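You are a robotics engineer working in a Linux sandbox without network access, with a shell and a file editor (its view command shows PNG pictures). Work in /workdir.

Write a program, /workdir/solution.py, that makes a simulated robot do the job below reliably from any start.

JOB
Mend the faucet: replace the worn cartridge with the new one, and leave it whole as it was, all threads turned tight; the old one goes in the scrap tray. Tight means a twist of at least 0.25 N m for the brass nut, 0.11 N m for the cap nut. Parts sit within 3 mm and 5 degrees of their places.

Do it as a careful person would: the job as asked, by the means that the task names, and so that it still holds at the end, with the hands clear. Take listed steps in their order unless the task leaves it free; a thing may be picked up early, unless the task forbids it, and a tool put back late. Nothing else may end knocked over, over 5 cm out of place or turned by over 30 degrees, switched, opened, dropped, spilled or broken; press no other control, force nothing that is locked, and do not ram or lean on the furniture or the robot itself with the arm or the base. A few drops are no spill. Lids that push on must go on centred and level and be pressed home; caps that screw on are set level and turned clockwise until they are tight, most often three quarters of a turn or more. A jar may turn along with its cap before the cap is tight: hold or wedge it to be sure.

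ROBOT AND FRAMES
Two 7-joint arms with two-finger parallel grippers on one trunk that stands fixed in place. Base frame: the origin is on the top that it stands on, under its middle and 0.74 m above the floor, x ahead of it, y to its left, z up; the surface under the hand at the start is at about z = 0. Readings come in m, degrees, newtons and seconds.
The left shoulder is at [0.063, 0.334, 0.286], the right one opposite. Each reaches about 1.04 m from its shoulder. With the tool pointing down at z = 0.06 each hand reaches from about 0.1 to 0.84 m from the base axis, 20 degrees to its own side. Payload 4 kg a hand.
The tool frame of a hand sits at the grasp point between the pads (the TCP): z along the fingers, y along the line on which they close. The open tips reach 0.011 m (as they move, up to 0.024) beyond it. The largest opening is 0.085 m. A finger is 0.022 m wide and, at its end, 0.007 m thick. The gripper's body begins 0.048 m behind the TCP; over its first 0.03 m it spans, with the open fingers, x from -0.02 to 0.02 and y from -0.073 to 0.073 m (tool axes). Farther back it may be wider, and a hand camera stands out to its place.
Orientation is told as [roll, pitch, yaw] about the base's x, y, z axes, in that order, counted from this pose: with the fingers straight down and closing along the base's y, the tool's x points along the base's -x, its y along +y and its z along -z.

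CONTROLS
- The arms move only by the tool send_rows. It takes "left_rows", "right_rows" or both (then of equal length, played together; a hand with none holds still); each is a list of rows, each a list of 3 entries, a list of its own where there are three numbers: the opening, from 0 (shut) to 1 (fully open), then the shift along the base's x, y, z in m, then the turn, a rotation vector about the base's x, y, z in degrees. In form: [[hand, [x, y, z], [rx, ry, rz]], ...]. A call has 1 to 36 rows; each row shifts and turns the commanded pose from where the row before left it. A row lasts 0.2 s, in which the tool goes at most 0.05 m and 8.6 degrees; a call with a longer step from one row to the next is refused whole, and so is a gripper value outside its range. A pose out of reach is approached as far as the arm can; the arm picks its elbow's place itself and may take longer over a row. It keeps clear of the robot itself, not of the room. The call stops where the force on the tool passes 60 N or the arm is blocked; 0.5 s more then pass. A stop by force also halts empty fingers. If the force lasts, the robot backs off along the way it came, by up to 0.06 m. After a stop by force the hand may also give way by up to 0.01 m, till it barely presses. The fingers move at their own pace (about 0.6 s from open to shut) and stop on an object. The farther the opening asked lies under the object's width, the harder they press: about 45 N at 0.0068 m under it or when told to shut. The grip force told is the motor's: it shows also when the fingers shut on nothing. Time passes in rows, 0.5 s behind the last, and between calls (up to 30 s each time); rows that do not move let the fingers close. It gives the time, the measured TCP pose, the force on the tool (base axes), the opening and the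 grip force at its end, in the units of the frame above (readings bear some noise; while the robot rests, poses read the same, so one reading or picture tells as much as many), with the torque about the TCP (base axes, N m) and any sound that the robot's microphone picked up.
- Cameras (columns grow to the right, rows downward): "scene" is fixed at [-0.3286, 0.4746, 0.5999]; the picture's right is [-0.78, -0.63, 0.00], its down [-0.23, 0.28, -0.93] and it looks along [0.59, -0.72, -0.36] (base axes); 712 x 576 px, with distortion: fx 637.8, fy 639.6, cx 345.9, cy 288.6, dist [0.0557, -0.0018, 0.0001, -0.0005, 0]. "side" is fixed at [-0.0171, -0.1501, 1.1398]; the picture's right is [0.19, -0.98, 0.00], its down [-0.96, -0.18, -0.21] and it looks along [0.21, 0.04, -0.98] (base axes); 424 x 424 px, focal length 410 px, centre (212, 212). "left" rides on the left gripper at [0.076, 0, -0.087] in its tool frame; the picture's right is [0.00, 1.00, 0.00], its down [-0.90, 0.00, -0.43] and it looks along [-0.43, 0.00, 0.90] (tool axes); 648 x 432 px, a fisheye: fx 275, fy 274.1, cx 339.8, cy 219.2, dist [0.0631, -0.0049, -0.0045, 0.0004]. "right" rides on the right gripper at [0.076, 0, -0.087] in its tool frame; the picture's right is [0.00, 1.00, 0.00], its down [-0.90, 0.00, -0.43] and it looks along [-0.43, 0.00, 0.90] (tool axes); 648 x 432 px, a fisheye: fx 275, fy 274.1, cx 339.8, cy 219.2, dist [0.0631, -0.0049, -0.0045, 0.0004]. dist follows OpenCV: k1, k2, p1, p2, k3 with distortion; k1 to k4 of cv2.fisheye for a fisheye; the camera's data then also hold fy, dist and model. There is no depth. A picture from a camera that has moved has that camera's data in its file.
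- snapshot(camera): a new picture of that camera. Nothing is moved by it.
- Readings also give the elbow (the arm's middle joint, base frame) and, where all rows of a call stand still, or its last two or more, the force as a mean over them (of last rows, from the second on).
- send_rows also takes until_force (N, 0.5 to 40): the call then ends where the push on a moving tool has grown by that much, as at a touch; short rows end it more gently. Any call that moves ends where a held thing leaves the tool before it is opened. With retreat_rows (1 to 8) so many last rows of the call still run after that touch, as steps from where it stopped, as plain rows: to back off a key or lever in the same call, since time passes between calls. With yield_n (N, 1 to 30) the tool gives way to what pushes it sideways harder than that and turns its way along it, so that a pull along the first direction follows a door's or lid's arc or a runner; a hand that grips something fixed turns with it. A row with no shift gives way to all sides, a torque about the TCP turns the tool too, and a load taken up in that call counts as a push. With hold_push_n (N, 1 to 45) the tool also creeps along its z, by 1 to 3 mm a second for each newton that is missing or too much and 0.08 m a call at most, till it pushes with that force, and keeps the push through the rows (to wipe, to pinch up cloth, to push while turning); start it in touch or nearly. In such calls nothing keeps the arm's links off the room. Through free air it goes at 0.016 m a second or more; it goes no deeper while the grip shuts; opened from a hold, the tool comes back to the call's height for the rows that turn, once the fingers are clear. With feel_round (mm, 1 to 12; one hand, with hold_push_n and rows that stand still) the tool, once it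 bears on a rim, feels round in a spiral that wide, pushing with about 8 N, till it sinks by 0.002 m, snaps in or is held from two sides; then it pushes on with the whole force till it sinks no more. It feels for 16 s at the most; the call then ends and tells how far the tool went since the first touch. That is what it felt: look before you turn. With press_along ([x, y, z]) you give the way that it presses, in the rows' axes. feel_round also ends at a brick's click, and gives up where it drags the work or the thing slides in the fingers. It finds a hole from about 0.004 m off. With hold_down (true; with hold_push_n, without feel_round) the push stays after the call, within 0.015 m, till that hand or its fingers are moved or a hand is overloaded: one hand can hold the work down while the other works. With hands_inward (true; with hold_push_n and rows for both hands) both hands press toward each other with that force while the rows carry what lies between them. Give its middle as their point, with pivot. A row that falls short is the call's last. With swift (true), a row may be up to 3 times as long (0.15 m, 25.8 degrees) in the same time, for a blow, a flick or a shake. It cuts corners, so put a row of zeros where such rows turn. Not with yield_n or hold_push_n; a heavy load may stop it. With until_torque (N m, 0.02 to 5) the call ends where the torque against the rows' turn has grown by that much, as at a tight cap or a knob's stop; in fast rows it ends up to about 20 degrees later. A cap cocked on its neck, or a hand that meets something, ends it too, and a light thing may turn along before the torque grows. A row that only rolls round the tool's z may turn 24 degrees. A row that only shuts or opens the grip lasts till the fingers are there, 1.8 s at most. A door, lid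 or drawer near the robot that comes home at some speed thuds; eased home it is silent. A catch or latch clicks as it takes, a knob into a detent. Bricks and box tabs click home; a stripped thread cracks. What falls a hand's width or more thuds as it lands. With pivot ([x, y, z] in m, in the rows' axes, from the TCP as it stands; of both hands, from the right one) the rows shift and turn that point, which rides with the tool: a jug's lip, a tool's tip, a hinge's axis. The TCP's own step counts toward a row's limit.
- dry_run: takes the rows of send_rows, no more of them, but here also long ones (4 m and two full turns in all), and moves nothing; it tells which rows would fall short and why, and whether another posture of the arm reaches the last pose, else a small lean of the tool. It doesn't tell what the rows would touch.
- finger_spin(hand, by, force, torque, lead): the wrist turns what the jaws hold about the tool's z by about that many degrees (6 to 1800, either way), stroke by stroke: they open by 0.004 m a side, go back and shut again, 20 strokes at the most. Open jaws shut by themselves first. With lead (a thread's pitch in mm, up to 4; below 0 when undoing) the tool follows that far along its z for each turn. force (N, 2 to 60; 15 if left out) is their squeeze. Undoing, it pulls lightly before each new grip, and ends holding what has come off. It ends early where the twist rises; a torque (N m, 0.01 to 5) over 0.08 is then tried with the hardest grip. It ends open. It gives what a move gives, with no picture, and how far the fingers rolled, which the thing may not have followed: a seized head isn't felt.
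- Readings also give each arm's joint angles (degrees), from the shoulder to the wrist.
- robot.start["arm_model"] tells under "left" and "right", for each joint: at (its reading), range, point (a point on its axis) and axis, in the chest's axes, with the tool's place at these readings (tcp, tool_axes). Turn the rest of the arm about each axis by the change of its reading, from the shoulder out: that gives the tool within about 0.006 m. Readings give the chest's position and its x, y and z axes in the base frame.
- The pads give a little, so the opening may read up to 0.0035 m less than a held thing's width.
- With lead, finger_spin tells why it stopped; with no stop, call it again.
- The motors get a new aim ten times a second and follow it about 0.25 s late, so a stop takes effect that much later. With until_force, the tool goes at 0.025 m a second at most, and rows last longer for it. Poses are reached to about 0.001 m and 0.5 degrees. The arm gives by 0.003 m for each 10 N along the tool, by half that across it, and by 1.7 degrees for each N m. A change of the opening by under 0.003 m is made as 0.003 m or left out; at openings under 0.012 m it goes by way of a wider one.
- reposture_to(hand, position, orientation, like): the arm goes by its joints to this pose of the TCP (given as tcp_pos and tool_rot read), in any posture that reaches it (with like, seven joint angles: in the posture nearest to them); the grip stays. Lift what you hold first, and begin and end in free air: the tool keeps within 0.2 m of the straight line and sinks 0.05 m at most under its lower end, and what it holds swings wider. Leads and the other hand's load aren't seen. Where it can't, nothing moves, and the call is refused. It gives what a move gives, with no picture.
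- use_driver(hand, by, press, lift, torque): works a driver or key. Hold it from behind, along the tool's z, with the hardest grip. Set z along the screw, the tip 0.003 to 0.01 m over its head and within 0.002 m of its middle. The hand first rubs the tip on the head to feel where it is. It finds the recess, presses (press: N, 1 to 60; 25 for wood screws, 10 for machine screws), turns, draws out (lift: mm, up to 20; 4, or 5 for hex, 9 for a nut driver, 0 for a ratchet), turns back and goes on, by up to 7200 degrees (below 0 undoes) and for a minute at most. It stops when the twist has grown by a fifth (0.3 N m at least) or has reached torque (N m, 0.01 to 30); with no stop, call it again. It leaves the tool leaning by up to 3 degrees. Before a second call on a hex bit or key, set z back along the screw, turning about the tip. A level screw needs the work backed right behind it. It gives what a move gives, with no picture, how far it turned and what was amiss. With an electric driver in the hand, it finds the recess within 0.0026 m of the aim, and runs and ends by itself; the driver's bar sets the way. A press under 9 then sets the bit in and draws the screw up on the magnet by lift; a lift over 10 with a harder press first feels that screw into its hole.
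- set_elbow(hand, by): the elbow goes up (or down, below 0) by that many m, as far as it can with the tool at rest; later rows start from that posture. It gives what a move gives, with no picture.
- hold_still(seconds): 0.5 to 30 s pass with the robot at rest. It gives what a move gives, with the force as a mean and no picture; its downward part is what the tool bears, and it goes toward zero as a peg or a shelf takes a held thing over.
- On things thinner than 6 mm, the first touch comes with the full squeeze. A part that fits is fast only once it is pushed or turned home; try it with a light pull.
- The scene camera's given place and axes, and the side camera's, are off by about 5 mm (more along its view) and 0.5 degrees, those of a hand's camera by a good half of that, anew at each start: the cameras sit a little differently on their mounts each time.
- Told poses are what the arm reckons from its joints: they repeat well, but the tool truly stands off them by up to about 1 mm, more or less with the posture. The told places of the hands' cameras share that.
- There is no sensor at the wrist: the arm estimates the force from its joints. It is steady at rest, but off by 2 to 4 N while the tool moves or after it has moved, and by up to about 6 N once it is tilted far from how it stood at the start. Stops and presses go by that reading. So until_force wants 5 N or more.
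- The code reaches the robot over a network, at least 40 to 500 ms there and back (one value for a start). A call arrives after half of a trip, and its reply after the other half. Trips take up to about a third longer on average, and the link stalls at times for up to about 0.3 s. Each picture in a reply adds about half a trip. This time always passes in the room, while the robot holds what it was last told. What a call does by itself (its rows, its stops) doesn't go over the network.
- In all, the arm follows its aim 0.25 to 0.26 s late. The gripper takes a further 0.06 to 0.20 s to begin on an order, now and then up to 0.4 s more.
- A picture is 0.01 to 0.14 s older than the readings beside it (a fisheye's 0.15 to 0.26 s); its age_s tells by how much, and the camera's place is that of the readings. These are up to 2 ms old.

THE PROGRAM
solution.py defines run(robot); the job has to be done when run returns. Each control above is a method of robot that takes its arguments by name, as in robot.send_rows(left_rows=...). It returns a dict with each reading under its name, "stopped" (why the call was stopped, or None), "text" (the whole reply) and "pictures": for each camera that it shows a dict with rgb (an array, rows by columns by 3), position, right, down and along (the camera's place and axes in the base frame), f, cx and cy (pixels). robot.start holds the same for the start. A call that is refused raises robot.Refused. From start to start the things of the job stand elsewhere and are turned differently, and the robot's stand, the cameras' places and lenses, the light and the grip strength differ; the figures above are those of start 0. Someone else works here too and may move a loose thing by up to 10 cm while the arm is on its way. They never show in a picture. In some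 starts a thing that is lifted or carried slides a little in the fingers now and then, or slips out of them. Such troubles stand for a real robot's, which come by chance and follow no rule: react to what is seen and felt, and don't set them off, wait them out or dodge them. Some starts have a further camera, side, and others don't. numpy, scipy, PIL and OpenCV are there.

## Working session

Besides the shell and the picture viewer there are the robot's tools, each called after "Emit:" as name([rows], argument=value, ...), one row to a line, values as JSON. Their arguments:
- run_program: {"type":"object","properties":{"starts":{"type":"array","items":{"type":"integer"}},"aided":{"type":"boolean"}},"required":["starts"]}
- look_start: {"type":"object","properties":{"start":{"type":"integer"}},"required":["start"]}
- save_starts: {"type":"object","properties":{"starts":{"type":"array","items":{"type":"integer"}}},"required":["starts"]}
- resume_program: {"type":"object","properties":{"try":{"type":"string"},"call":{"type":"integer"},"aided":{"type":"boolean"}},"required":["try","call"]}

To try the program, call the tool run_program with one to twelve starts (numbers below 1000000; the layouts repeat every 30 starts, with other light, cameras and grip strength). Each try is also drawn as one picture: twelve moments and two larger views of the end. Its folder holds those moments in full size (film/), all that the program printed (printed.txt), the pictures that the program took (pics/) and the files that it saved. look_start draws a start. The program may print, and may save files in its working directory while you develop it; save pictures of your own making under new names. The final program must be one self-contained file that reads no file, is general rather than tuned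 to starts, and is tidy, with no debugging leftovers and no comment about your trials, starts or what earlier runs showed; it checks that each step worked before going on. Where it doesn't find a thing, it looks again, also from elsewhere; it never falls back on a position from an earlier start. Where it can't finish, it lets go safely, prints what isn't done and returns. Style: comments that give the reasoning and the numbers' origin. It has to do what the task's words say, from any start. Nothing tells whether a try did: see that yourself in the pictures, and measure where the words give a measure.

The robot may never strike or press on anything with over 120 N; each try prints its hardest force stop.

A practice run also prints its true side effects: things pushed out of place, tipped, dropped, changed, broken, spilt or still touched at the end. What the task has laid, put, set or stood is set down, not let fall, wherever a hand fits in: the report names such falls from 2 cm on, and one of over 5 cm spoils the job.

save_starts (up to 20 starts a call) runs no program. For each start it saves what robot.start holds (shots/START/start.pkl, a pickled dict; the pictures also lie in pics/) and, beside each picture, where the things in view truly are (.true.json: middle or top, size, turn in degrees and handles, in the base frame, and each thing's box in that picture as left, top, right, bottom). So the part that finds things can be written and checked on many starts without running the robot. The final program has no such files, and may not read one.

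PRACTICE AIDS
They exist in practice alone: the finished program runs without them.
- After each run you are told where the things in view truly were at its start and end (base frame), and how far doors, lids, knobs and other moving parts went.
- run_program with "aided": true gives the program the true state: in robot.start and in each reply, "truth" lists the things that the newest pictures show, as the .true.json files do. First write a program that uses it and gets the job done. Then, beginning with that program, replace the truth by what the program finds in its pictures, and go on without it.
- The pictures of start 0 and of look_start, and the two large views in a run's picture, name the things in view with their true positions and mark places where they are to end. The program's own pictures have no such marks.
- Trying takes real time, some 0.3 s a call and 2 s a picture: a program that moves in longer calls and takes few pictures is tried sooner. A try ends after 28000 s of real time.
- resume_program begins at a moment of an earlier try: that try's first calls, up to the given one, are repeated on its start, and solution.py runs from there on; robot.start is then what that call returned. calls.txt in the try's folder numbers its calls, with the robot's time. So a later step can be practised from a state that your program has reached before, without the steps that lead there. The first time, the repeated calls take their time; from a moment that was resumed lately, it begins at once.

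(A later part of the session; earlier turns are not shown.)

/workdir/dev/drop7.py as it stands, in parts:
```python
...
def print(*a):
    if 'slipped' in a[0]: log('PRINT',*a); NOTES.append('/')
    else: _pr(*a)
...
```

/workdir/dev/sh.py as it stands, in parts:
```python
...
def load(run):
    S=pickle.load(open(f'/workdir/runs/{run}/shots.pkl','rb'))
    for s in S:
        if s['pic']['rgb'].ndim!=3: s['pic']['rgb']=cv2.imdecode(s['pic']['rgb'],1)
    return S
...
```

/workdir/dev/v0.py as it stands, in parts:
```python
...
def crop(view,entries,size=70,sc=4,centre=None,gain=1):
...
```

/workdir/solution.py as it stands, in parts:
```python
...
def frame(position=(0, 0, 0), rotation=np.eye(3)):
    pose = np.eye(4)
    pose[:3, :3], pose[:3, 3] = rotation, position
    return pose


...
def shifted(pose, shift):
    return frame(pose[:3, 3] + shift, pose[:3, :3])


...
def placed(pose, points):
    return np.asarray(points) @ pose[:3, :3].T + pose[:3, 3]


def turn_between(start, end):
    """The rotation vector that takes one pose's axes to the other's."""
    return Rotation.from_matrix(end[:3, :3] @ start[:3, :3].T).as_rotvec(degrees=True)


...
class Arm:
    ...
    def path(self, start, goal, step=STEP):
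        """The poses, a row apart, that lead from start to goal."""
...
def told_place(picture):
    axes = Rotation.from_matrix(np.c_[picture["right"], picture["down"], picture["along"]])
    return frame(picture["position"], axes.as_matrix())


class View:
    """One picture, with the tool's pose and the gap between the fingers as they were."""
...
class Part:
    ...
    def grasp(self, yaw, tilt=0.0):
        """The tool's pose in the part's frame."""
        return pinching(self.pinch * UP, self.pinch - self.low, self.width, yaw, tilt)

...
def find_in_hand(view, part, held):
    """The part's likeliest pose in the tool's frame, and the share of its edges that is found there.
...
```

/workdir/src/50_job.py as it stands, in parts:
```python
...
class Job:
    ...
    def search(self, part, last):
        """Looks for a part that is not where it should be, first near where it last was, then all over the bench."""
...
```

```bash
cd /workdir && sed -n 76,125p runs/032_start126/calls.txt | cut -c1-220; python - <<'E'
from PIL import Image
ims=[Image.open(f'runs/032_start126/pics/{n}_right.png') for n in ('091','102','109','114')]
W,H=ims[0].size
o=Image.new('RGB',(2*W,2*H))
for i,m in enumerate(ims): o.paste(m,((i%2)*W,(i//2)*H))
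o.save('/tmp/m126.png')
E
```

```text
76 194.2 s set_elbow
77 195.7 s send_rows
78 198.2 s send_rows
79 199.6 s send_rows
80 199.7 s snapshot
81 201.8 s send_rows
82 204.2 s send_rows
83 205.5 s send_rows
84 207.7 s send_rows
85 210.6 s send_rows
86 210.6 s snapshot
87 212.8 s send_rows
88 215.9 s send_rows
89 217.1 s send_rows
90 218.2 s send_rows
91 218.3 s snapshot
92 219.5 s send_rows
93 222.1 s send_rows
94 224.3 s send_rows
95 228.9 s send_rows
96 230.0 s send_rows
97 237.6 s send_rows
98 239.0 s send_rows
99 246.8 s send_rows
100 247.9 s send_rows
101 255.5 s send_rows
102 256.9 s send_rows
103 264.6 s send_rows
104 265.6 s send_rows
105 273.1 s send_rows
106 274.5 s send_rows
107 282.3 s send_rows
108 283.5 s send_rows
109 291.0 s send_rows
110 291.8 s send_rows
111 293.5 s send_rows
112 294.5 s send_rows
113 296.0 s send_rows
114 297.0 s send_rows
115 298.6 s set_elbow
116 303.1 s send_rows
117 303.1 s snapshot
118 304.1 s set_elbow
119 308.0 s send_rows
120 309.0 s send_rows
121 309.1 s snapshot
122 310.3 s set_elbow
123 313.2 s send_rows
124 314.2 s send_rows
125 314.2 s snapshot
```

View /tmp/m126.png

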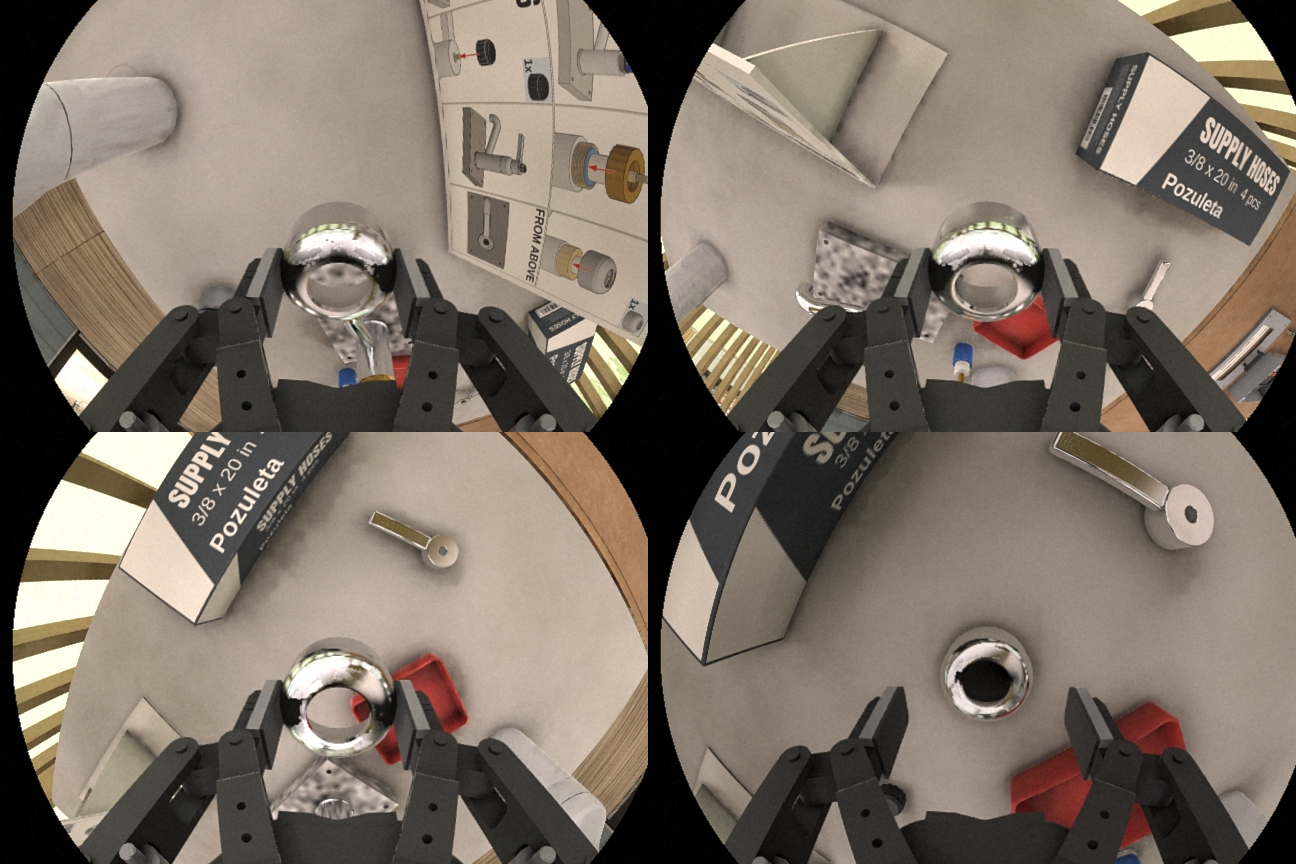

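```bash
cd /workdir && for s in 124 125 127 128; do ls runs/032_start$s/pics | grep right.png | tr '\n' ' ' | cut -c1-330; echo; done; sed -n 50,76p runs/032_start126/calls.txt | tr '\n' ';'; echo; grep -n "DOME = " -A14 solution.py; grep -n "def find_in_hand" -A48 solution.py; cat runs/032_start126/pics/091_right.json | head -c 900
```

```text
000_right.png 008_right.png 010_right.png 013_right.png 016_right.png 019_right.png 021_right.png 024_right.png 026_right.png 029_right.png 064_right.png 070_right.png 084_right.png 089_right.png 099_right.png 105_right.png 140_right.png 146_right.png 159_right.png 160_right.png 166_right.png 168_right.png 170_right.png 173_righ

000_right.png 007_right.png 009_right.png 012_right.png 015_right.png 018_right.png 020_right.png 023_right.png 025_right.png 028_right.png 061_right.png 067_right.png 076_right.png 082_right.png 092_right.png 098_right.png 127_right.png 132_right.png 141_right.png 142_right.png 148_right.png 150_right.png 152_right.png 155_righ

000_right.png 007_right.png 009_right.png 012_right.png 015_right.png 018_right.png 020_right.png 023_right.png 025_right.png 028_right.png 059_right.png 065_right.png 075_right.png 081_right.png 090_right.png 096_right.png 128_right.png 133_right.png 142_right.png 143_right.png 149_right.png 151_right.png 153_right.png 157_righ

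000_right.png 006_right.png 008_right.png 011_right.png 014_right.png 017_right.png 019_right.png 022_right.png 024_right.png 027_right.png 058_right.png 064_right.png 074_right.png 080_right.png 090_right.png 096_right.png 124_right.png 129_right.png 140_right.png 141_right.png 146_right.png 148_right.png 150_right.png 156_righ

50 144.8 s send_rows;51 147.9 s send_rows;52 149.1 s send_rows;53 151.1 s send_rows;54 152.2 s send_rows;55 153.1 s set_elbow;56 156.2 s send_rows;57 156.2 s snapshot;58 158.7 s send_rows;59 161.9 s send_rows;60 163.0 s send_rows;61 164.2 s send_rows;62 164.2 s snapshot;63 168.7 s send_rows;64 171.8 s send_rows;65 176.3 s send_rows;66 177.5 s send_rows;67 179.4 s send_rows;68 180.8 s send_rows;69 181.7 s set_elbow;70 184.1 s send_rows;71 184.1 s snapshot;72 186.6 s send_rows;73 189.1 s send_rows;74 190.2 s send_rows;75 192.6 s send_rows;76 194.2 s set_elbow;
757:DOME = Part("dome", 0.055, 0.032, pinch=0.012, low=0.004, seat=0.129, rest=0.0013, snag=0.162,
758-            shape=Shape([(0.027, 0, 0.018, 0.023), (0.0245, 0.018, 0.026, 0.02), (0.02, 0.026, 0.031, 0.015)],
759-                        [(0.0274, 0), (0.0245, 0), (0.0133, 0.0322)], flanks=0),
760-            balls=[(0, 0, 0.008, 0.028)], tint=colourless, lies=ANY_LIE, lean=45, press_gap=0.028)
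761-NUT = Part("brass nut", 0.047, 0.018, pinch=0.009, low=0.002, seat=0.130, rest=0.0043, snag=0.162,
762-           shape=Shape([(0.0235, 0, 0.0178, 0.0211), (0.0235, 0.015, 0.0178, 0.0132)],
763-                       [(0.0236, 0.0178), (0.0131, 0.018), (0.0237, 0), (0.021, 0), (0.0131, 0.0149)]),
764-           balls=[(0, 0, 0.003, 0.024)], tint=yellow, lies=ANY_LIE, lean=50, pitch=0.0015, tight=0.25)
765-WORN = Part("worn cartridge", 0.025, 0.1, pinch=0.056, low=0.048, seat=0.098, rest=0.0, snag=0.142,
766-            shape=Shape(CARTRIDGE, CARTRIDGE_RINGS, flanks=4),
767-            balls=CARTRIDGE_BALLS, tint=drab, lies=[UPRIGHT, ON_SIDE], lean=10)
768-NEW = Part("new cartridge", 0.025, 0.1, pinch=0.056, low=0.048, seat=0.098, rest=0.0, snag=0.142,
769-           shape=Shape(CARTRIDGE, CARTRIDGE_RINGS + [(0.0171, 0.0068)], flanks=4),
770-           balls=CARTRIDGE_BALLS, tint=bright_blue, lies=[UPRIGHT, ON_SIDE], lean=10)
771-
982:def find_in_hand(view, part, held):
983-    """The part's likeliest pose in the tool's frame, and the share of its edges that is found there.
984-
985-    held is where it was thought to be. The pads centre it and keep it square
986-    to them, but it can slide and turn between them.
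987-    """
988-    pinch = placed(held, part.pinch * UP)
989-
990-    def posed(numbers):
991-        slide, drop, swing, spin = numbers
992-        swung = frame([pinch[0] + slide, 0, pinch[2] + drop], turned([0, swing, 0])) @ frame(-pinch)
993-        return swung @ held @ frame(rotation=turned(spin * UP))
994-
995-    found = []
996-    for drop, swing in ((0, 0), (0.003, 0), (-0.003, 0), (0.006, 0), (0, 5), (0, -5), (0, 10), (0, -10)):
997-        start = np.array([0, drop, swing, 0])
998-        numbers, (share,) = align(lambda n: [(view, part.shape, view.tool @ posed(start + n))],
999-                                  (0.001, 0.003, 4, 3), (6, 4, 2.5, 1.5, 1.5))
1000-        found.append((share - 0.03 * bool(drop or swing), posed(start + numbers)))
1001-    share, pose = max(found, key=first)
1002-    return pose, share
1003-
1004-
1005-# ---------------------------------------------------------------------------
1006-# Room on the bench
1007-# ---------------------------------------------------------------------------
1008-
1009-def hand_balls(gap):
1010-    """(x, y, z, radius) of balls that stand for the gripper, its camera and the wrist, in the tool's frame.
1011-
1012-    Fingers, body and camera follow the gripper's stated sizes; the rest is as the fixed cameras show it.
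1013-    """
1014-    tip = tip_reach(gap)
1015-    half = [(x, gap / 2 + 0.004, tip - 0.005, 0.006) for x in (-0.006, 0.006)]
1016-    half += [(0, gap / 2 + 0.004, tip - 0.016, 0.011), (0, gap / 2 + 0.01, tip - 0.035, 0.017),
1017-             (0, gap / 5 + 0.036, -0.045, 0.022), (0.055, 0.03, -0.155, 0.022), (0.074, 0.012, -0.102, 0.022)]
1018-    middle = [(0, 0, -0.085, 0.042), (0, 0, -0.13, 0.046), (0, 0, -0.19, 0.05), (0, 0, -0.25, 0.05),
1019-              (0.055, 0, -0.11, 0.02), (-0.035, 0, -0.115, 0.025)]
1020-    return np.vstack([half, np.multiply(half, [1, -1, 1, 1]), middle])
1021-
1022-
1023-def carried(pose, balls):
1024-    balls = np.asarray(balls, float)
1025-    return np.c_[placed(pose, balls[:, :3]), balls[:, 3]]
1026-
1027-
1028-def headroom(pose, gap):
1029-    """The height of the hand's lowest point."""
1030-    balls = carried(pose, hand_balls(gap))
{"position": [0.2968, 0.242, 0.3327], "right": [0.9378, -0.3472, 0.0008], "down": [-0.3143, -0.8478, 0.4273], "along": [-0.1477, -0.401, -0.9041], "f": 275.0, "cx": 339.8, "cy": 219.2, "fy": 274.1, "dist": [0.0631, -0.0049, -0.0045, 0.0004], "model": "fisheye", "age_s": 0.182}
```

```bash
cd /workdir && python - <<'E'
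from PIL import Image, ImageDraw
L=[('126','091'),('126','102'),('126','109'),('124','099'),('125','092'),('127','090'),('128','090'),('126','080')]
o=Image.new('RGB',(4*400,2*400))
for i,(s,n) in enumerate(L):
    m=Image.open(f'runs/032_start{s}/pics/{n}_right.png').crop((240,170,440,370)).resize((400,400),Image.LANCZOS)
    ImageDraw.Draw(m).text((5,5),f'{s} {n}',fill=(255,255,0))
    o.paste(m,((i%4)*400,(i//4)*400))
o.save('/tmp/m126b.png')
E
ls dev; cat dev/build.sh; cat dev/tail.py | head -80
```

```text
build.sh
drop.py
drop2.py
drop3.py
drop4.py
drop5.py
drop6.py
drop7.py
e1.py
e10.py
e11.py
e2.py
e3.py
e4.py
e5.py
e6.py
e7.py
e8.py
e9.py
fake.py
ih.py
job0.py
lib0.py
mont.py
pick.py
pr.sh
sh.py
shapes.py
short.sh
show.sh
stat.py
t_121.py
t_c.py
t_cal.py
t_cal2.py
t_d2.py
t_d3.py
t_d4.py
t_diff.py
t_do.py
t_dome.py
t_ex.py
t_ex2.py
t_fake.py
t_geo.py
t_geo2.py
t_geo3.py
t_hand.py
t_ih2.py
t_ih3.py
t_inhand.py
t_lev.py
t_lie.py
t_lie2.py
t_lie3.py
t_lie4.py
t_map.py
t_map2.py
t_neg.py
t_new.py
t_new2.py
t_new3.py
t_noise.py
t_pad.py
t_part.py
t_reg.py
t_self.py
t_slab.py
t_sp.py
t_srch.py
t_survey.py
t_tilt.py
t_turn.py
t_turn2.py
t_turn3.py
t_w.py
t_y.py
tail.py
unused.py
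v0.py
v1.py
v2.py
cd /workdir; cat src/*.py $1 > solution.py; python -m py_compile solution.py && wc -l solution.py


# ======== debug tail ========
import pickle, time, traceback, builtins, os
LOG=open('log.txt','w'); SHOTS=[]; TRUTH={}; NOTES=[]; DEPTH=[0]; CUR=[None]
TN={CAP:'cap nut',LEVER:'faucet lever',DOME:'trim dome',NUT:'brass nut',WORN:'worn cartridge',NEW:'new cartridge'}
def log(*a): builtins.print(' '*DEPTH[0]+' '.join(map(str,a)),file=LOG,flush=True)
def print(*a): log('PRINT',*a); NOTES.append(' '.join(map(str,a))[:110])
def mm(v): return np.round(np.asarray(v)*1000,1).tolist()
def tr(r):
    for t in r.get('truth') or []: TRUTH[t['name']]=t
def tstr(part):
    t=TRUTH.get(TN[part]); return '' if not t else 'TRUE %s yaw %s tilt %s z %s'%(t['centre'][:2],t['yaw'],t['tilt'],t['foot_top_z'])
def pstr(p): return None if p is None else '%s yaw %.1f tilt %.1f'%(mm(p[:3,3]),bearing(p[:,0]),angle_between(p[:3,2],UP))
_n=Arm._note; WALL=[time.time(),3600]
def _note(s,r):
    if time.time()-WALL[0]>WALL[1]: raise RuntimeError('wall guard')
    h=s.side; e=(np.array(r[h+'_tcp_pos'])-s.aim[:3,3]); tr(r)
    st=(r['stopped'] or '').replace('the force on the tool changed by as much as was asked','TOUCH').split('; the commanded')[0].replace('stopped in row ','r').replace(' (right hand)','')
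    log('t',r['t'],mm(r[h+'_tcp_pos']),'e',mm(e),r[h+'_tool_rot'],'F',r[h+'_wrist_force'],'Tz',r[h+'_torque'][2],'op',r[h+'_opening'],'g',r[h+'_grasp_force'],'j',np.round(r[h+'_joint angles']).astype(int).tolist(),st,*[l for l in r['text'].splitlines() if 'heard' in l or 'short' in l])
    return _n(s,r)
Arm._note=_note
_snap=None
_look=Eye.look
def look(s):
    v=_look(s); p=v.lens
    SHOTS.append(dict(pic=dict(p,rgb=cv2.imencode('.png',p['rgb'])[1]),tool=v.tool,gap=v.gap,mount=v.mount,truth=list(TRUTH.values()),part=CUR[0] and CUR[0].name,t=s.arm.reply['t']))
    log('SHOT',len(SHOTS)-1); return v
Eye.look=look
def wrap(owner,name,after=None):
    f=owner[name] if isinstance(owner,dict) else getattr(owner,name)
    def g(*a,**k):
        parts=[x for x in a if isinstance(x,Part)]
        if parts: CUR[0]=parts[0]
        if not after: log(name.upper(),*[p.name for p in parts])
        DEPTH[0]+=1; t0=time.time()
        try: r=f(*a,**k)
        finally: DEPTH[0]-=1
        if after: log(name,*after(r,*a),'(%.1fs)'%(time.time()-t0))
        return r
    if isinstance(owner,dict): owner[name]=g
    else: setattr(owner,name,g)
for n in 'survey search take take_off unscrew screw_on carry put_down set_on press_home remove scrap fit let_go close_on examine turn_over'.split(): wrap(Job,n)
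wrap(Arm,'feel')
G=globals()
wrap(G,'find_faucet',lambda r,*a:(pstr(r[0]),'score %.2f'%r[1],tstr(CAP)))
wrap(G,'calibrate',lambda r,*a:(pstr(r),tstr(CAP)))
wrap(G,'find_tray',lambda r,*a:(pstr(r),[TRUTH.get('scrap tray',{}).get(k) for k in ('centre','yaw')]))
wrap(G,'find_blue',lambda r,*a:(pstr(r),tstr(NEW)))
wrap(G,'find_on_faucet',lambda r,v,p,*a:(p.name,pstr(r[0]),'share %.2f'%r[1],tstr(p)))
wrap(G,'find_in_hand',lambda r,v,p,h:(p.name,'d',mm(placed(r[0],p.pinch*UP)-placed(h,p.pinch*UP)),np.round(turn_between(h,r[0]),1).tolist(),'share %.2f'%r[1],pstr(v.tool@r[0]),tstr(p)))
wrap(G,'find_loose',lambda r,v,p,l,pts,*b:(p.name,pstr(r[0]),'share %.2f'%r[1],tstr(p),'views %d lies %d pts %d'%(len(v),len(l),len(pts))))
_pt=Job.plan_turn
def plan_turn(s,p,pl,look_ahead=True):
    t0=time.time(); r=_pt(s,p,pl,look_ahead)
    if look_ahead: log('plan_turn',p.name,'cost %.3f'%r[0],*(() if r[1] is None else ('tilts %.0f %.0f'%tuple(angle_between(q[:3,2],-UP)*np.sign(q[2,0]) for q in r[1:]),'end',pstr(r[2]@np.linalg.inv(r[1])@pl))),'(%.1fs)'%(time.time()-t0))
    return r
Job.plan_turn=plan_turn
wrap(Job,'plan',lambda r,s,p,*a:(p.name,'tilt %.0f roll %.0f'%(angle_between(r[0][:3,2],-UP),s.arm.roll_of(r[0]))))
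JOBS=[]; _init=Job.__init__
def init(s,robot): _init(s,robot); JOBS.append(s)
Job.__init__=init
class Spy:
    def __init__(s,r): s._r=r
    def __getattr__(s,n): return getattr(s._r,n)
    def snapshot(s,**k):
        r=s._r.snapshot(**k); tr(r); return r
_run=run
def run(robot):
    t0=WALL[0]=time.time(); tr(robot.start)
    try: _run(Spy(robot))
    except Exception as e: log(traceback.format_exc()); NOTES.append('CRASH '+repr(e))
    j=JOBS[0]; pickle.dump(SHOTS,open('shots.pkl','wb'))
    if j.bench: cv2.imwrite('map.png',np.clip(j.bench.to_strange*2000+60*(j.bench.to_strange>0),0,255).astype(np.uint8))
    for p in TN: log('END',p.name,tstr(p))
    builtins.print('t=%.0f wall=%.0f'%(j.arm.reply['t'],time.time()-t0),' | '.join(NOTES))
```

View /tmp/m126b.png

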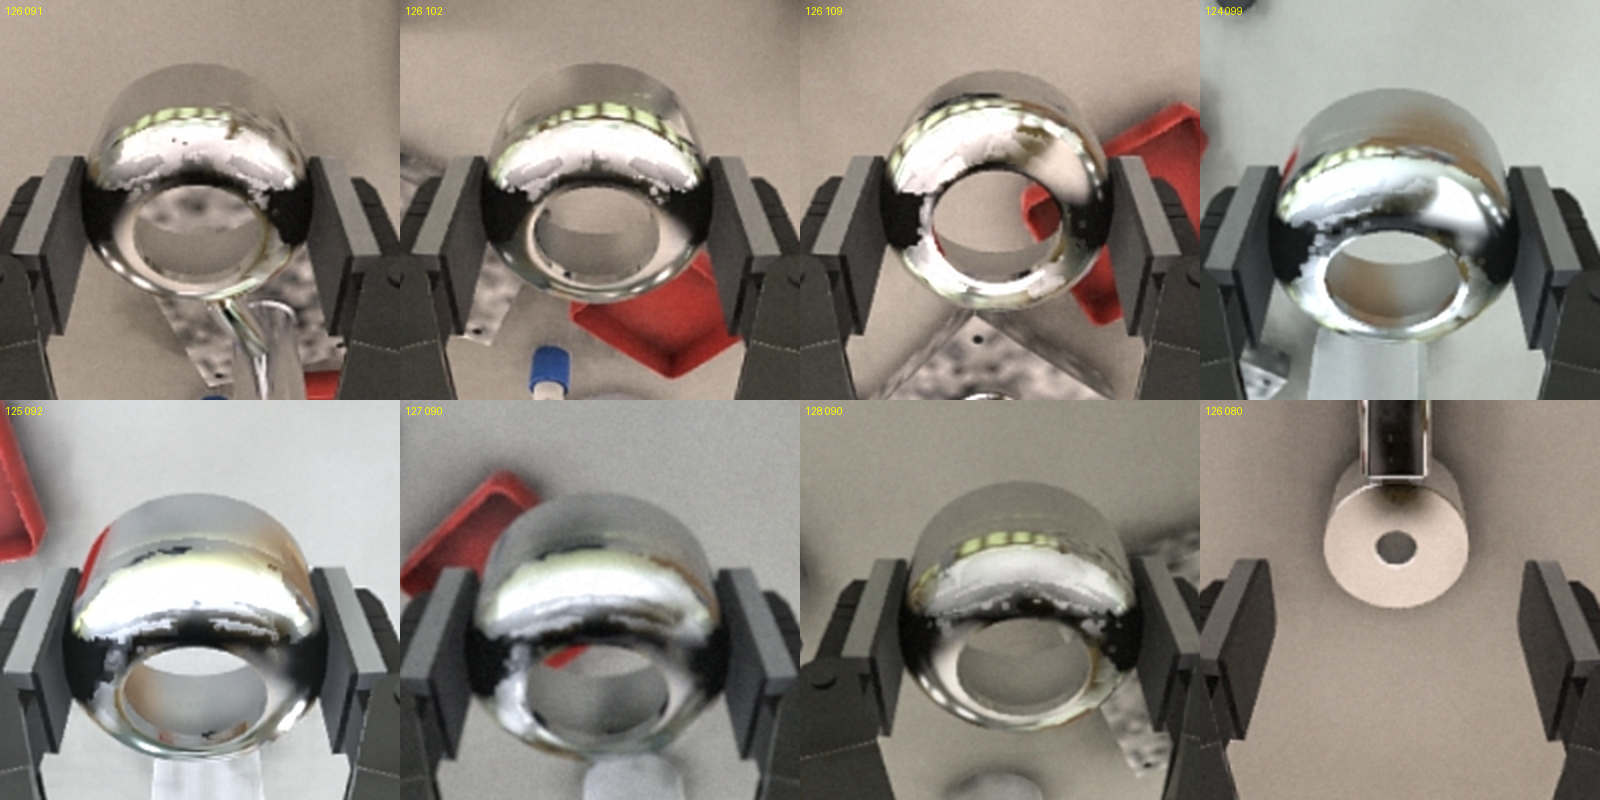

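```bash
cd /workdir && sed -n 420,560p solution.py; cat > dev/t_126.py <<'E'
import sys, json; sys.path.insert(0,'/workdir')
import importlib.util, numpy as np, cv2
sp=importlib.util.spec_from_file_location('s',sys.argv[1] if len(sys.argv)>1 else 'bak/solution_032.py'); S=importlib.util.module_from_spec(sp); sys.modules['s']=S; sp.loader.exec_module(S)
from scipy.spatial.transform import Rotation
mount=S.frame([0.076,0,-0.087],Rotation.from_matrix(np.c_[[0,1,0],[-0.903,0,-0.429],[-0.429,0,0.903]]).as_matrix())
for s,n in [('126','091'),('126','102'),('126','109'),('124','099'),('125','092'),('127','090'),('128','090')]:
    p=json.load(open(f'runs/032_start{s}/pics/{n}_right.json')); p['rgb']=cv2.imread(f'runs/032_start{s}/pics/{n}_right.png')[...,::-1]
    tool=S.told_place(p)@np.linalg.inv(mount)
    v=S.View(p,tool,0.055,mount); part=S.DOME
    held=np.linalg.inv(part.grasp(0))
    h,sh=S.find_in_hand(v,part,held)
    print(s,n,'now d',np.round(1000*(S.placed(h,part.pinch*S.UP)-S.placed(held,part.pinch*S.UP)),1),np.round(S.turn_between(held,h),1),'%.2f'%sh)
    for d in (0.004,0.008,0.012,0.016):
        h,sh=S.find_in_hand(v,part,S.shifted(held,d*S.UP))
        print('     from',d,np.round(1000*(S.placed(h,part.pinch*S.UP)-S.placed(held,part.pinch*S.UP)),1),np.round(S.turn_between(held,h),1),'%.2f'%sh)
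E
python dev/t_126.py
```

```text
        """How wide a pixel is at a point."""
        return np.linalg.norm(self.camera[:3, 3] - point) / self.lens["f"]

    def shows(self, points):
        """Whether points lie in the picture and aren't behind the gripper."""
        pixels = self.project(points)
        shown = ((pixels > 4) & (pixels < np.subtract(self.rgb.shape[1::-1], 5))).all(-1)
        from_centre = np.hypot(pixels[..., 0] - self.lens["cx"], pixels[..., 1] - self.lens["cy"])
        shown &= from_centre < 1.16 * self.lens["f"]  # the fisheye's circle
        to_tool = np.linalg.inv(self.tool)
        eye = placed(to_tool, self.camera[:3, 3])
        rays = placed(to_tool, points) - eye
        rays[..., 1] = np.abs(rays[..., 1]) + 1e-9  # the gripper's halves mirror each other
        eye[1] = 0.0
        pad, tip = self.gap / 2, tip_reach(self.gap)
        for box in (([-0.012, pad - 0.0005, -0.05], [0.012, pad + 0.017, tip + 0.001]),  # finger
                    ([-0.021, pad - 0.002, -0.09], [0.021, pad + 0.042, tip - 0.042]),  # its links
                    ([-0.04, 0.0, -0.12], [0.035, 0.07, -0.063])):  # body
            low, high = ((np.array(corner) - eye) / rays for corner in box)
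            shown &= np.minimum(low, high).max(-1) > np.minimum(np.maximum(low, high).min(-1), 1)
        return shown

    def is_behind(self, balls, points):
        """Whether points lie in line with any of the balls."""
        eye = self.camera[:3, 3]
        spans = np.arctan2(balls[:, 3], np.linalg.norm(balls[:, :3] - eye, axis=1))
        return (unit(points - eye) @ unit(balls[:, :3] - eye).T > np.cos(spans)).any(-1)

    def colours(self, pixels, image=None):
        image = self.rgb if image is None else image
        return np.stack([sampled(image[..., k], pixels) for k in range(3)], -1)

    def edge_ways(self):
        """For each blur and pixel: the direction across the edge there, as a doubled angle, short where it is faint."""
        down, right = np.gradient(self.tones, axis=(0, 1))
        slope = right + 1j * down
        way, power = (slope ** 2).sum(-1), (np.abs(slope) ** 2).sum(-1)
        return {blur: ndimage.gaussian_filter(way, blur) / (ndimage.gaussian_filter(power, blur) + 0.2 ** 2)
                for blur in (FINE, COARSE)}

    def roughness(self):
        """Per pixel: by what share the brightness changes to the next."""
        return np.hypot(*np.gradient(cv2.GaussianBlur(np.log(self.rgb.mean(-1) + 10), (0, 0), 1.2)))

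    def tints(self):
        """Per pixel: the logarithm of its colour against the bench's, which takes out light and colour cast."""
        below = (grid((0.25, 0.25), 0.01) + self.tool[:3, 3] * [1, 1, 0]).reshape(-1, 3)
        pixels = self.project(below[self.shows(below)])
        plain = sampled(self.roughness, pixels) < 0.02
        bench = np.median(self.colours(pixels[plain]) if plain.any() else self.rgb.reshape(-1, 3), 0)
        return np.log((cv2.GaussianBlur(self.rgb, (0, 0), 1.2) + 10) / (bench + 10))

    def bare(self):
        """Per pixel: 1 on wide, plain stretches of the bench's colour, in light or shade.

        The limits on colour and roughness lie just over the cameras' grain; from afar, no part covers 2500 pixels.
        """
        brightness = self.tints.mean(-1)
        plain = (np.ptp(self.tints, axis=-1) < 0.09) & (np.abs(brightness + 0.1) < 0.45) & (self.roughness < 0.022)
        disc = cv2.getStructuringElement(cv2.MORPH_ELLIPSE, (7, 7))
        stretches, _ = ndimage.label(cv2.erode(plain.astype(np.uint8), disc))
        wide = (np.bincount(stretches.ravel()) > 2500)[stretches] & (stretches > 0)
        return cv2.dilate(wide.astype(np.float32), disc)

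    def is_bare(self, points):
        return sampled(self.bare, self.project(points)) > 0.5

    def has_changed(self, before, points):
        """Whether the points look other than in an earlier view from the same pose."""
        leeway = np.ones((5, 5), np.uint8)  # poses repeat to half a degree, which is two pixels

        def excess(a, b):
            return np.maximum(a - cv2.dilate(b, leeway), cv2.erode(b, leeway) - a).max(-1)

        change = np.maximum(excess(self.tints, before.tints), excess(before.tints, self.tints))
        return sampled(change, self.project(points)) > 0.12  # over the grain and the arm's soft shadow

    def tinted(self, tint, points):
        """Whether the picture has that tint at the points."""
        return tint(*np.moveaxis(self.colours(self.project(points), self.tints), -1, 0)) & self.shows(points)

    def edge_fit(self, points, ways, blur):
        """For each point: 1 if a clear edge runs through it along its way, -1 if one runs across."""
        here = self.project(points)
        along = (self.project(points + 1e-4 * ways) - here) @ [1, 1j]
        pixels = np.clip(np.round(here), 0, np.subtract(self.rgb.shape[1::-1], 1)).astype(int)
        return -(self.edge_ways[blur][pixels[..., 1], pixels[..., 0]] * along.conj() / along).real

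    def edge_offsets(self, pixels, normals, reach):
        """For each pixel: how far along its normal the likeliest edge lies, and how clear it is (0 to 1)."""
        steps = np.arange(-reach - 1, reach + 1.01, 0.5)
        across = pixels[:, None] + steps[:, None] * normals[:, None]
        along = normals[:, None, ::-1] * [1, -1]
        profile = np.mean([self.colours(across + k * along, self.tones) for k in (-1, 0, 1)], 0)
        slope = np.linalg.norm(profile[:, 2:] - profile[:, :-2], axis=-1)
        before, here, after, steps = slope[:, :-2], slope[:, 1:-1], slope[:, 2:], steps[2:-2]
        clear = here ** 2 / (here ** 2 + 0.3 ** 2) * ((here >= before) & (here > after))  # grain stays under 0.2
        best = np.argmax(clear * here ** 0.3 * np.exp(-(steps / reach) ** 2), 1)
        before, here, after, clear = (a[np.arange(len(best)), best] for a in (before, here, after, clear))
        return steps[best] + 0.25 * (after - before) / np.maximum(2 * here - before - after, 1e-6), clear


class Eye:
    """A hand's camera."""

    def __init__(self, arm):
        self.arm = arm
        self.mount = np.linalg.inv(arm.pose) @ told_place(arm.robot.start["pictures"][arm.side])
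        self.offsets = [self.mount[:3, 3].copy()]
        self.view = None  # the newest

    def look(self):
        picture = self.arm.robot.snapshot(camera=self.arm.side)["pictures"][self.arm.side]
        # The camera's told place is a second reading of the tool's, so their mean is steadier than either.
        tool = self.arm.pose
        self.offsets.append(placed(np.linalg.inv(tool), picture["position"]))
        tool = tool @ frame((self.offsets[-1] - np.mean(self.offsets, 0)) / 2)
        self.view = View(picture, tool, self.arm.read("opening"), self.mount)
        return self.view


SPOKES = circle(1, 48)  # where a ring is sampled
RAY_STEPS = np.geomspace(0.001, 0.2, 60)  # where a line of sight is tested for what hides its point


class Shape:
    """The edges that a thing shows, in its own frame.

    drums: (radius, bottom, top, bore) of the upright tubes that it is made of,
    rings: (radius, height) of the circles that show on it, or (radius, height, x, y),
    flanks: for how many of the drums, from the first, the outline counts too,
    bar: two opposite corners of a bar that stands out along x.
    """

    def __init__(self, drums, rings, flanks=1, bar=None):
        self.drums, self.rings, self.flanks, self.bar = drums, rings, flanks, bar

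126 091 now d [0.4 0.  8. ] [0.  1.9 0. ] 0.31
     from 0.004 [0.1 0.  4.8] [ -0. -11.   0.] 0.34
     from 0.008 [ 0.2  0.  11.5] [-0.  -1.8  0. ] 0.49
     from 0.012 [ 0.3  0.  11.3] [-0.  -1.7  0. ] 0.51
     from 0.016 [ 0.3  0.  11.4] [-0.  -1.7  0. ] 0.50
126 102 now d [0.1 0.  5.5] [ 0.  -1.8 -0. ] 0.27
     from 0.004 [0.5 0.  9.4] [-0.  -2.9  0. ] 0.37
     from 0.008 [0.8 0.  9.2] [-0.  -2.7  0. ] 0.42
     from 0.012 [-0.2  0.  12.2] [ 0.  -0.8 -0. ] 0.42
     from 0.016 [-0.6  0.  14.1] [ 0.  -6.5 -0. ] 0.47
126 109 now d [-0.5  0.  -2. ] [-0.  -2.2  0. ] 0.29
     from 0.004 [-0.2  0.   4.7] [-0.   6.1 -0. ] 0.34
     from 0.008 [0.4 0.  9.1] [ -0.  -12.3   0. ] 0.47
     from 0.012 [-0.3  0.  10.7] [  0.  -11.7  -0. ] 0.49
     from 0.016 [-0.2  0.  12. ] [-0.  -9.6  0. ] 0.46
124 099 now d [-0.1  0.  -1.8] [-0.   1.7 -0. ] 0.42
     from 0.004 [-0.1  0.   1.4] [ 0.  -2.9 -0. ] 0.30
     from 0.008 [-0.1  0.   1.9] [ 0.  -5.2 -0. ] 0.24
     from 0.012 [ 0.   0.  18.4] [0.  0.9 0. ] 0.23
     from 0.016 [ 0.2  0.  18.9] [ 0.  12.4  0. ] 0.30
125 092 now d [-0.6  0.  -0.8] [ 0.  -9.1 -0. ] 0.34
     from 0.004 [-1.   0.  -0.8] [  0.  -12.1  -0. ] 0.31
     from 0.008 [-0.3  0.   6.2] [-0.   1.5 -0. ] 0.23
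     from 0.012 [ 0.2  0.  15. ] [ 0.  14.8  0. ] 0.27
     from 0.016 [-0.2  0.  15.7] [-0. 15. -0.] 0.27
127 090 now d [-0.6  0.  -3.3] [ 0.  -7.6 -0. ] 0.44
     from 0.004 [-0.3  0.   2.7] [ 0.  -5.3 -0. ] 0.27
     from 0.008 [-0.3  0.  14.7] [-0.   4.7 -0. ] 0.23
     from 0.012 [ 0.3  0.  14.6] [ 0.  12.4  0. ] 0.31
     from 0.016 [-0.2  0.  15.3] [-0.  12.3 -0. ] 0.33
128 090 now d [-0.1  0.   0.3] [ 0.  -7.4 -0. ] 0.31
     from 0.004 [-0.   0.   2.9] [-0. -7.  0.] 0.34
     from 0.008 [0. 0. 4.] [ 0.  -1.8 -0. ] 0.30
     from 0.012 [-0.1  0.  16.8] [0. 0. 0.] 0.22
     from 0.016 [-0.2  0.  15. ] [-0.   2.2 -0. ] 0.26
```

```bash
cd /workdir && ls runs | wc -l; ls runs/*/shots.pkl | wc -l; grep -H "find_in_hand" runs/*/log.txt | python -c "
import sys,re
rows=[]
for l in sys.stdin:
    m=re.search(r'runs/(\S+)/log.txt:\s*find_in_hand (.*?) d \[(.*?)\] \[(.*?)\] share (\S+) \[(.*?)\] yaw (\S+) tilt (\S+) ?(.*)',l)
    if not m: continue
    d=[float(x) for x in m[3].split(',')]; t=[float(x) for x in m[4].split(',')]
    rows.append((m[1],m[2],d,t,float(m[5]),m[6],m[8],m[9]))
print(len(rows))
import collections, numpy as np
by=collections.defaultdict(list)
for r in rows: by[r[1]].append(r[4])
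for k,v in by.items(): print(k,len(v),np.percentile(v,[0,2,10,50,90]).round(2))
for r in rows:
    if abs(r[2][2])>3 or r[4]<0.4: print(r[0],r[1],r[2],r[3],r[4],r[5],r[6],r[7][:80])
" | cut -c1-210 | tail -80; cat dev/t_ih3.py
```

```text
175
126
919
cap nut 188 [0.52 0.61 0.67 0.75 0.8 ]
lever 220 [0.31 0.37 0.56 0.66 0.74]
dome 188 [0.25 0.5  0.62 0.76 0.86]
brass nut 154 [0.45 0.53 0.59 0.66 0.76]
worn cartridge 88 [0.35 0.5  0.59 0.68 0.75]
new cartridge 81 [0.59 0.61 0.66 0.75 0.82]
012_start34 cap nut [-0.6, 0.0, -3.1] [0.0, -0.8, -0.0] 0.74 230.7, 89.9, 221.5 0.7 TRUE [0.232, 0.089] yaw -24.0 tilt 1 z [0.219, 0.235] (0.1s)
012_start34 brass nut [-0.5, 0.0, -3.1] [0.0, -1.0, -0.0] 0.63 320.2, -660.4, 224.8 1.1 TRUE [0.319, -0.66] yaw -138.0 tilt 0 z [0.223, 0.242] (0.1s)
012_start43 dome [-0.9, 0.0, -4.7] [0.0, -5.2, -0.0] 0.5 348.3, -170.3, 226.1 5.1 TRUE [0.349, -0.17] yaw -131.0 tilt 1 z [0.227, 0.26] (0.1s)
012_start48 cap nut [0.3, 0.0, -3.6] [-0.0, -3.1, 0.0] 0.67 380.2, -230.0, 222.5 3.2 TRUE [0.38, -0.23] yaw -58.0 tilt 0 z [0.222, 0.237] (0.1s)
012_start48 dome [0.4, 0.0, -3.1] [0.0, -0.3, -0.0] 0.62 380.4, -429.6, 224.8 0.2 TRUE [0.38, -0.429] yaw 177.0 tilt 0 z [0.223, 0.256] (0.1s)
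012_start48 brass nut [0.6, 0.0, 10.9] [0.0, -0.9, -0.0] 0.76 460.0, -170.2, 210.0 1.2 TRUE [0.46, -0.17] yaw -60.0 tilt 0 z [0.21, 0.228] (0.1s)
014_start63 dome [-1.1, 0.0, 4.7] [0.0, 2.6, 0.0] 0.73 224.9, -150.1, 216.1 2.6 TRUE [0.226, -0.151] yaw -105.0 tilt 0 z [0.221, 0.253] (0.1s)
014_start71 dome [-1.1, 0.0, 4.5] [0.0, 2.4, 0.0] 0.54 324.8, -0.5, 216.4 2.2 TRUE [0.326, -0.001] yaw -95.0 tilt 0 z [0.22, 0.252] (0.1s)
014_start75 brass nut [0.7, 0.0, 6.2] [-0.0, -0.1, 0.0] 0.69 275.5, 150.5, 215.5 0.4 TRUE [0.275, 0.15] yaw -30.0 tilt 0 z [0.216, 0.234] (0.1s)
014_start75 dome [-1.0, 0.0, 4.3] [-0.0, 2.3, -0.0] 0.72 274.3, 150.5, 216.7 2.1 TRUE [0.275, 0.15] yaw -120.0 tilt 0 z [0.22, 0.253] (0.1s)
015_start2 lever [0.2, 0.0, 6.3] [0.0, -6.5, -0.4] 0.65 358.8, -471.3, 213.1 6.2 TRUE [0.325, -0.062] yaw -90.0 tilt 0 z [0.163, 0.189] (0.1s)
018_start7 brass nut [1.2, -0.0, 5.4] [-0.0, -1.2, 0.0] 0.64 430.0, -418.6, 215.5 1.3  (0.1s)
021_start12 cap nut [-0.3, 0.0, -4.3] [0.0, -0.6, -0.0] 0.72 380.7, -60.6, 222.7 0.8 TRUE [0.38, -0.06] yaw -39.0 tilt 0 z [0.223, 0.238] (0.2s)
023_start108 cap nut [0.2, 0.0, -3.6] [-0.0, -2.9, 0.0] 0.76 380.1, -230.2, 222.6 2.9  (0.2s)
023_start111 cap nut [0.1, -0.0, -5.8] [-0.0, -1.8, 0.0] 0.7 400.0, -250.4, 224.1 1.9  (0.2s)
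024_start8 dome [-0.5, 0.0, -4.8] [0.0, -4.9, -0.0] 0.49 408.1, -479.8, 225.3 4.7 TRUE [0.409, -0.48] yaw -11.0 tilt 0 z [0.228, 0.26] (0.4s)
024_start9 cap nut [-0.2, -0.0, -3.3] [-0.0, 0.9, -0.0] 0.52 429.6, -390.0, 222.6 0.8 TRUE [0.43, -0.39] yaw -59.0 tilt 0 z [0.222, 0.238] (0.3s)
025_start12 dome [0.6, 0.0, -5.0] [0.0, -1.0, -0.0] 0.8 459.7, -120.4, 226.4 1.0 TRUE [0.46, -0.12] yaw -118.0 tilt 0 z [0.226, 0.258] (0.2s)
025_start21 cap nut [-0.2, 0.0, -3.8] [0.0, -3.3, -0.0] 0.69 390.1, -251.1, 222.3 3.4 TRUE [0.39, -0.251] yaw -70.0 tilt 0 z [0.221, 0.236] (0.2s)
025_start8 dome [0.2, 0.0, -3.6] [0.0, -1.4, -0.0] 0.64 300.1, 59.9, 224.5 1.4 TRUE [0.3, 0.059] yaw -78.0 tilt 0 z [0.223, 0.255] (0.1s)
028_start0 lever [-0.9, -0.0, 3.1] [0.0, -7.4, -0.0] 0.34 241.1, 97.9, 216.7 7.3 TRUE [0.275, -0.162] yaw -90.0 tilt 0 z [0.163, 0.189] (0.4s)
028_start0 lever [-0.8, -0.0, 4.1] [-0.0, -4.0, 0.2] 0.31 348.6, -500.4, 215.6 3.9 TRUE [0.275, -0.162] yaw -90.0 tilt 0 z [0.163, 0.189] (0.3s)
028_start0 lever [-0.4, -0.0, 2.2] [0.0, -11.1, -0.1] 0.35 276.8, -580.3, 217.3 11.1 TRUE [0.275, -0.162] yaw -90.0 tilt 0 z [0.163, 0.189] (0.4s)
028_start0 lever [-0.0, 0.0, 0.5] [-0.0, 0.4, 0.1] 0.37 280.3, -580.3, 217.5 0.3 TRUE [0.275, -0.162] yaw -90.0 tilt 0 z [0.163, 0.189] (0.3s)
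028_start0 lever [-0.4, 0.0, 0.5] [0.0, 1.1, -0.1] 0.38 280.1, -579.9, 217.0 1.4 TRUE [0.275, -0.162] yaw -90.0 tilt 0 z [0.163, 0.189] (0.3s)
028_start0 lever [0.5, 0.0, -0.9] [-0.0, -1.7, 0.0] 0.38 280.4, -579.8, 217.0 1.9 TRUE [0.275, -0.162] yaw -90.0 tilt 0 z [0.163, 0.189] (0.4s)
028_start10 cap nut [-0.3, 0.0, -3.3] [-0.0, -0.5, 0.0] 0.82 389.9, -291.0, 221.8 0.7 TRUE [0.39, -0.291] yaw -57.0 tilt 1 z [0.222, 0.237] (0.3s)
028_start11 cap nut [-0.5, 0.0, -4.2] [0.0, -0.7, -0.0] 0.83 360.7, -180.7, 223.5 0.8 TRUE [0.358, -0.181] yaw -61.0 tilt 1 z [0.225, 0.24] (0.3s)
028_start11 brass nut [0.7, 0.0, 4.5] [-0.0, -1.0, 0.0] 0.62 326.7, 1.1, 217.1 0.9 TRUE [0.326, 0.0] yaw -31.0 tilt 0 z [0.217, 0.235] (0.4s)
028_start5 lever [-2.2, 0.0, 2.8] [0.0, -7.0, -0.3] 0.34 456.8, -253.1, 216.8 7.0 TRUE [0.487, -0.224] yaw -135.0 tilt 1 z [0.2, 0.228] (0.5s)
028_start5 lever [-0.5, 0.0, 3.7] [-0.1, -3.1, 0.3] 0.52 189.8, -19.8, 213.8 2.9 TRUE [0.156, 0.001] yaw -30.0 tilt 0 z [0.203, 0.229] (0.4s)
028_start5 lever [-0.9, 0.0, 10.6] [-0.1, -0.5, 0.3] 0.69 429.5, -7.4, 203.5 0.5 TRUE [0.43, 0.03] yaw -90.0 tilt 0 z [0.203, 0.229] (0.3s)
028_start6 dome [0.0, 0.0, 7.5] [0.0, 0.1, 0.0] 0.29 270.3, 169.6, 213.6 0.0 TRUE [0.27, 0.17] yaw -75.0 tilt 0 z [0.208, 0.24] (0.1s)
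028_start6 dome [0.3, 0.0, 0.8] [0.0, 3.5, 0.0] 0.25 390.4, -301.5, 219.9 3.6 TRUE [0.39, -0.3] yaw 150.0 tilt 0 z [0.207, 0.24] (0.2s)
028_start6 dome [-0.0, 0.0, 6.7] [0.0, 2.7, 0.0] 0.41 470.7, -129.8, 214.0 2.8 TRUE [0.47, -0.129] yaw -151.0 tilt 0 z [0.208, 0.24] (0.2s)
028_start9 cap nut [0.3, -0.0, -3.1] [-0.0, -2.8, 0.0] 0.52 419.7, -390.7, 221.5 2.8 TRUE [0.42, -0.391] yaw -59.0 tilt 0 z [0.221, 0.236] (0.2s)
028_start9 brass nut [1.5, -0.0, -4.5] [-0.0, -3.0, 0.0] 0.45 449.0, -479.6, 226.1 2.9 TRUE [0.45, -0.481] yaw -75.0 tilt 0 z [0.224, 0.242] (0.3s)
030_start0 brass nut [0.4, 0.0, 6.7] [-0.0, -1.0, 0.0] 0.64 274.8, -199.9, 214.3 0.7 TRUE [0.275, -0.2] yaw -21.0 tilt 0 z [0.215, 0.233] (0.3s)
030_start11 cap nut [-0.4, 0.0, -4.9] [-0.0, 0.0, -0.0] 0.74 370.5, -170.3, 223.9 0.3 TRUE [0.369, -0.17] yaw -61.0 tilt 0 z [0.224, 0.24] (0.2s)
030_start11 brass nut [1.9, 0.0, 8.0] [-0.0, -6.1, 0.0] 0.46 448.8, -429.8, 213.4 6.1 TRUE [0.448, -0.429] yaw -91.0 tilt 0 z [0.209, 0.228] (0.2s)
030_start121 brass nut [1.8, 0.0, 5.3] [-0.0, -0.9, 0.0] 0.65 348.8, -169.0, 215.7 0.8 TRUE [0.349, -0.168] yaw -85.0 tilt 0 z [0.216, 0.234] (0.2s)
030_start8 worn cartridge [0.0, 0.0, 7.2] [0.0, 0.1, 0.0] 0.71 297.9, -539.5, 165.6 0.1 TRUE [0.298, -0.54] yaw -2.0 tilt 0 z [0.166, 0.266] (0.4s)
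030_start8 dome [0.7, 0.0, -5.7] [-0.0, -1.1, 0.0] 0.78 275.3, -249.6, 226.5 1.1 TRUE [0.275, -0.25] yaw -94.0 tilt 0 z [0.226, 0.258] (0.2s)
030_start9 worn cartridge [-1.6, -0.0, -7.5] [0.0, -2.4, -0.0] 0.35 280.3, 155.3, 238.4 87.8 TRUE [0.231, 0.154] yaw 89.0 tilt 77 z [0.212, 0.275] (0.5s)
031_start12 worn cartridge [-0.4, 0.0, 6.4] [0.0, 0.6, 0.0] 0.62 269.9, -187.7, 166.8 0.9 TRUE [0.27, -0.188] yaw -120.0 tilt 0 z [0.167, 0.267] (0.3s)
031_start17 brass nut [0.8, 0.0, 5.0] [-0.0, -0.6, 0.0] 0.69 323.8, -100.6, 215.8 0.7 TRUE [0.324, -0.1] yaw -16.0 tilt 0 z [0.216, 0.234] (0.3s)
031_start19 lever [-0.3, 0.0, 3.6] [-0.0, 3.2, -0.2] 0.52 324.9, 100.5, 215.8 3.3 TRUE [0.325, 0.138] yaw -90.0 tilt 11 z [0.212, 0.259] (0.3s)
exec(open('/workdir/dev/v1.py').read())
from multiprocessing import Pool
import os
def num(s): return [float(x) for x in re.findall(r'-?\d+\.?\d*',s)]
def one(d):
    S=load(d); out=[]; L=[l.strip() for l in open(f'/workdir/runs/{d}/log.txt')]; k=None
    for i,s in enumerate(L):
        if s.startswith('SHOT'): k=int(s.split()[1])
        m=re.match(r'(find_in_hand) (.*?) (\[|d )',s)
        if not m or 'TRUE' not in s: continue
        part=TNS[m[2]]; n=num(s); v=mk(S[k])
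        pos=np.array(n[7:10])/1e3; yaw=n[10]
        res=np.linalg.inv(v.tool)@frame(pos,turned(yaw*UP))
        tilt=round(angle_between(v.tool[:3,2],-UP)/8)*8
        cands=[np.linalg.inv(part.grasp(y,t)) for y in ((0,180) if part is LEVER else (0,)) for t in (tilt,-tilt)]
        held=min(cands,key=lambda h:angle_between(h[:3,2],res[:3,2])+(part is LEVER)*angle_between(h[:3,0],res[:3,0]))
        if part.name not in sys.argv[2]: continue
        pin=placed(held,part.pinch*UP); held=frame(pin,turned([0,float(sys.argv[1]),0]))@frame(-pin)@held
        p,sc=find_in_hand(v,part,held); w=v.tool@p
        mid=placed(w,[0.0375*(part is LEVER),0,part.height/2]); tc=np.array(n[12:14])
        out.append((part.name,d,k,tilt,sc,np.linalg.norm(mid[:2]-tc)*1e3,angle_between(w[:3,2],UP),n[11],n[15],(w[2,3]-n[16])*1e3,np.linalg.norm(w[:3,3]-pos)*1e3))
    return out
if __name__=='__main__':
    runs=sorted(os.path.basename(d) for d in glob.glob('/workdir/runs/01[24]_start*'))
    R=sum(Pool(2).map(one,runs),[])
    for key in sorted({r[0] for r in R}):
        A=[r for r in R if r[0]==key]; a=np.array([r[3:] for r in A])
        print(key,'xy err mean %.1f max %.1f; tilt err mean %.1f max %.1f (old %.1f %.1f)'%(a[:,2].mean(),a[:,2].max(),abs(a[:,3]-a[:,5]).mean(),abs(a[:,3]-a[:,5]).max(),abs(a[:,4]-a[:,5]).mean(),abs(a[:,4]-a[:,5]).max()))
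        for r in A:
            if r[5]>2.6 or abs(r[6]-r[8])>3 or r[10]>2: print('    ',r[1],r[2],np.round(r[3:],2))
```

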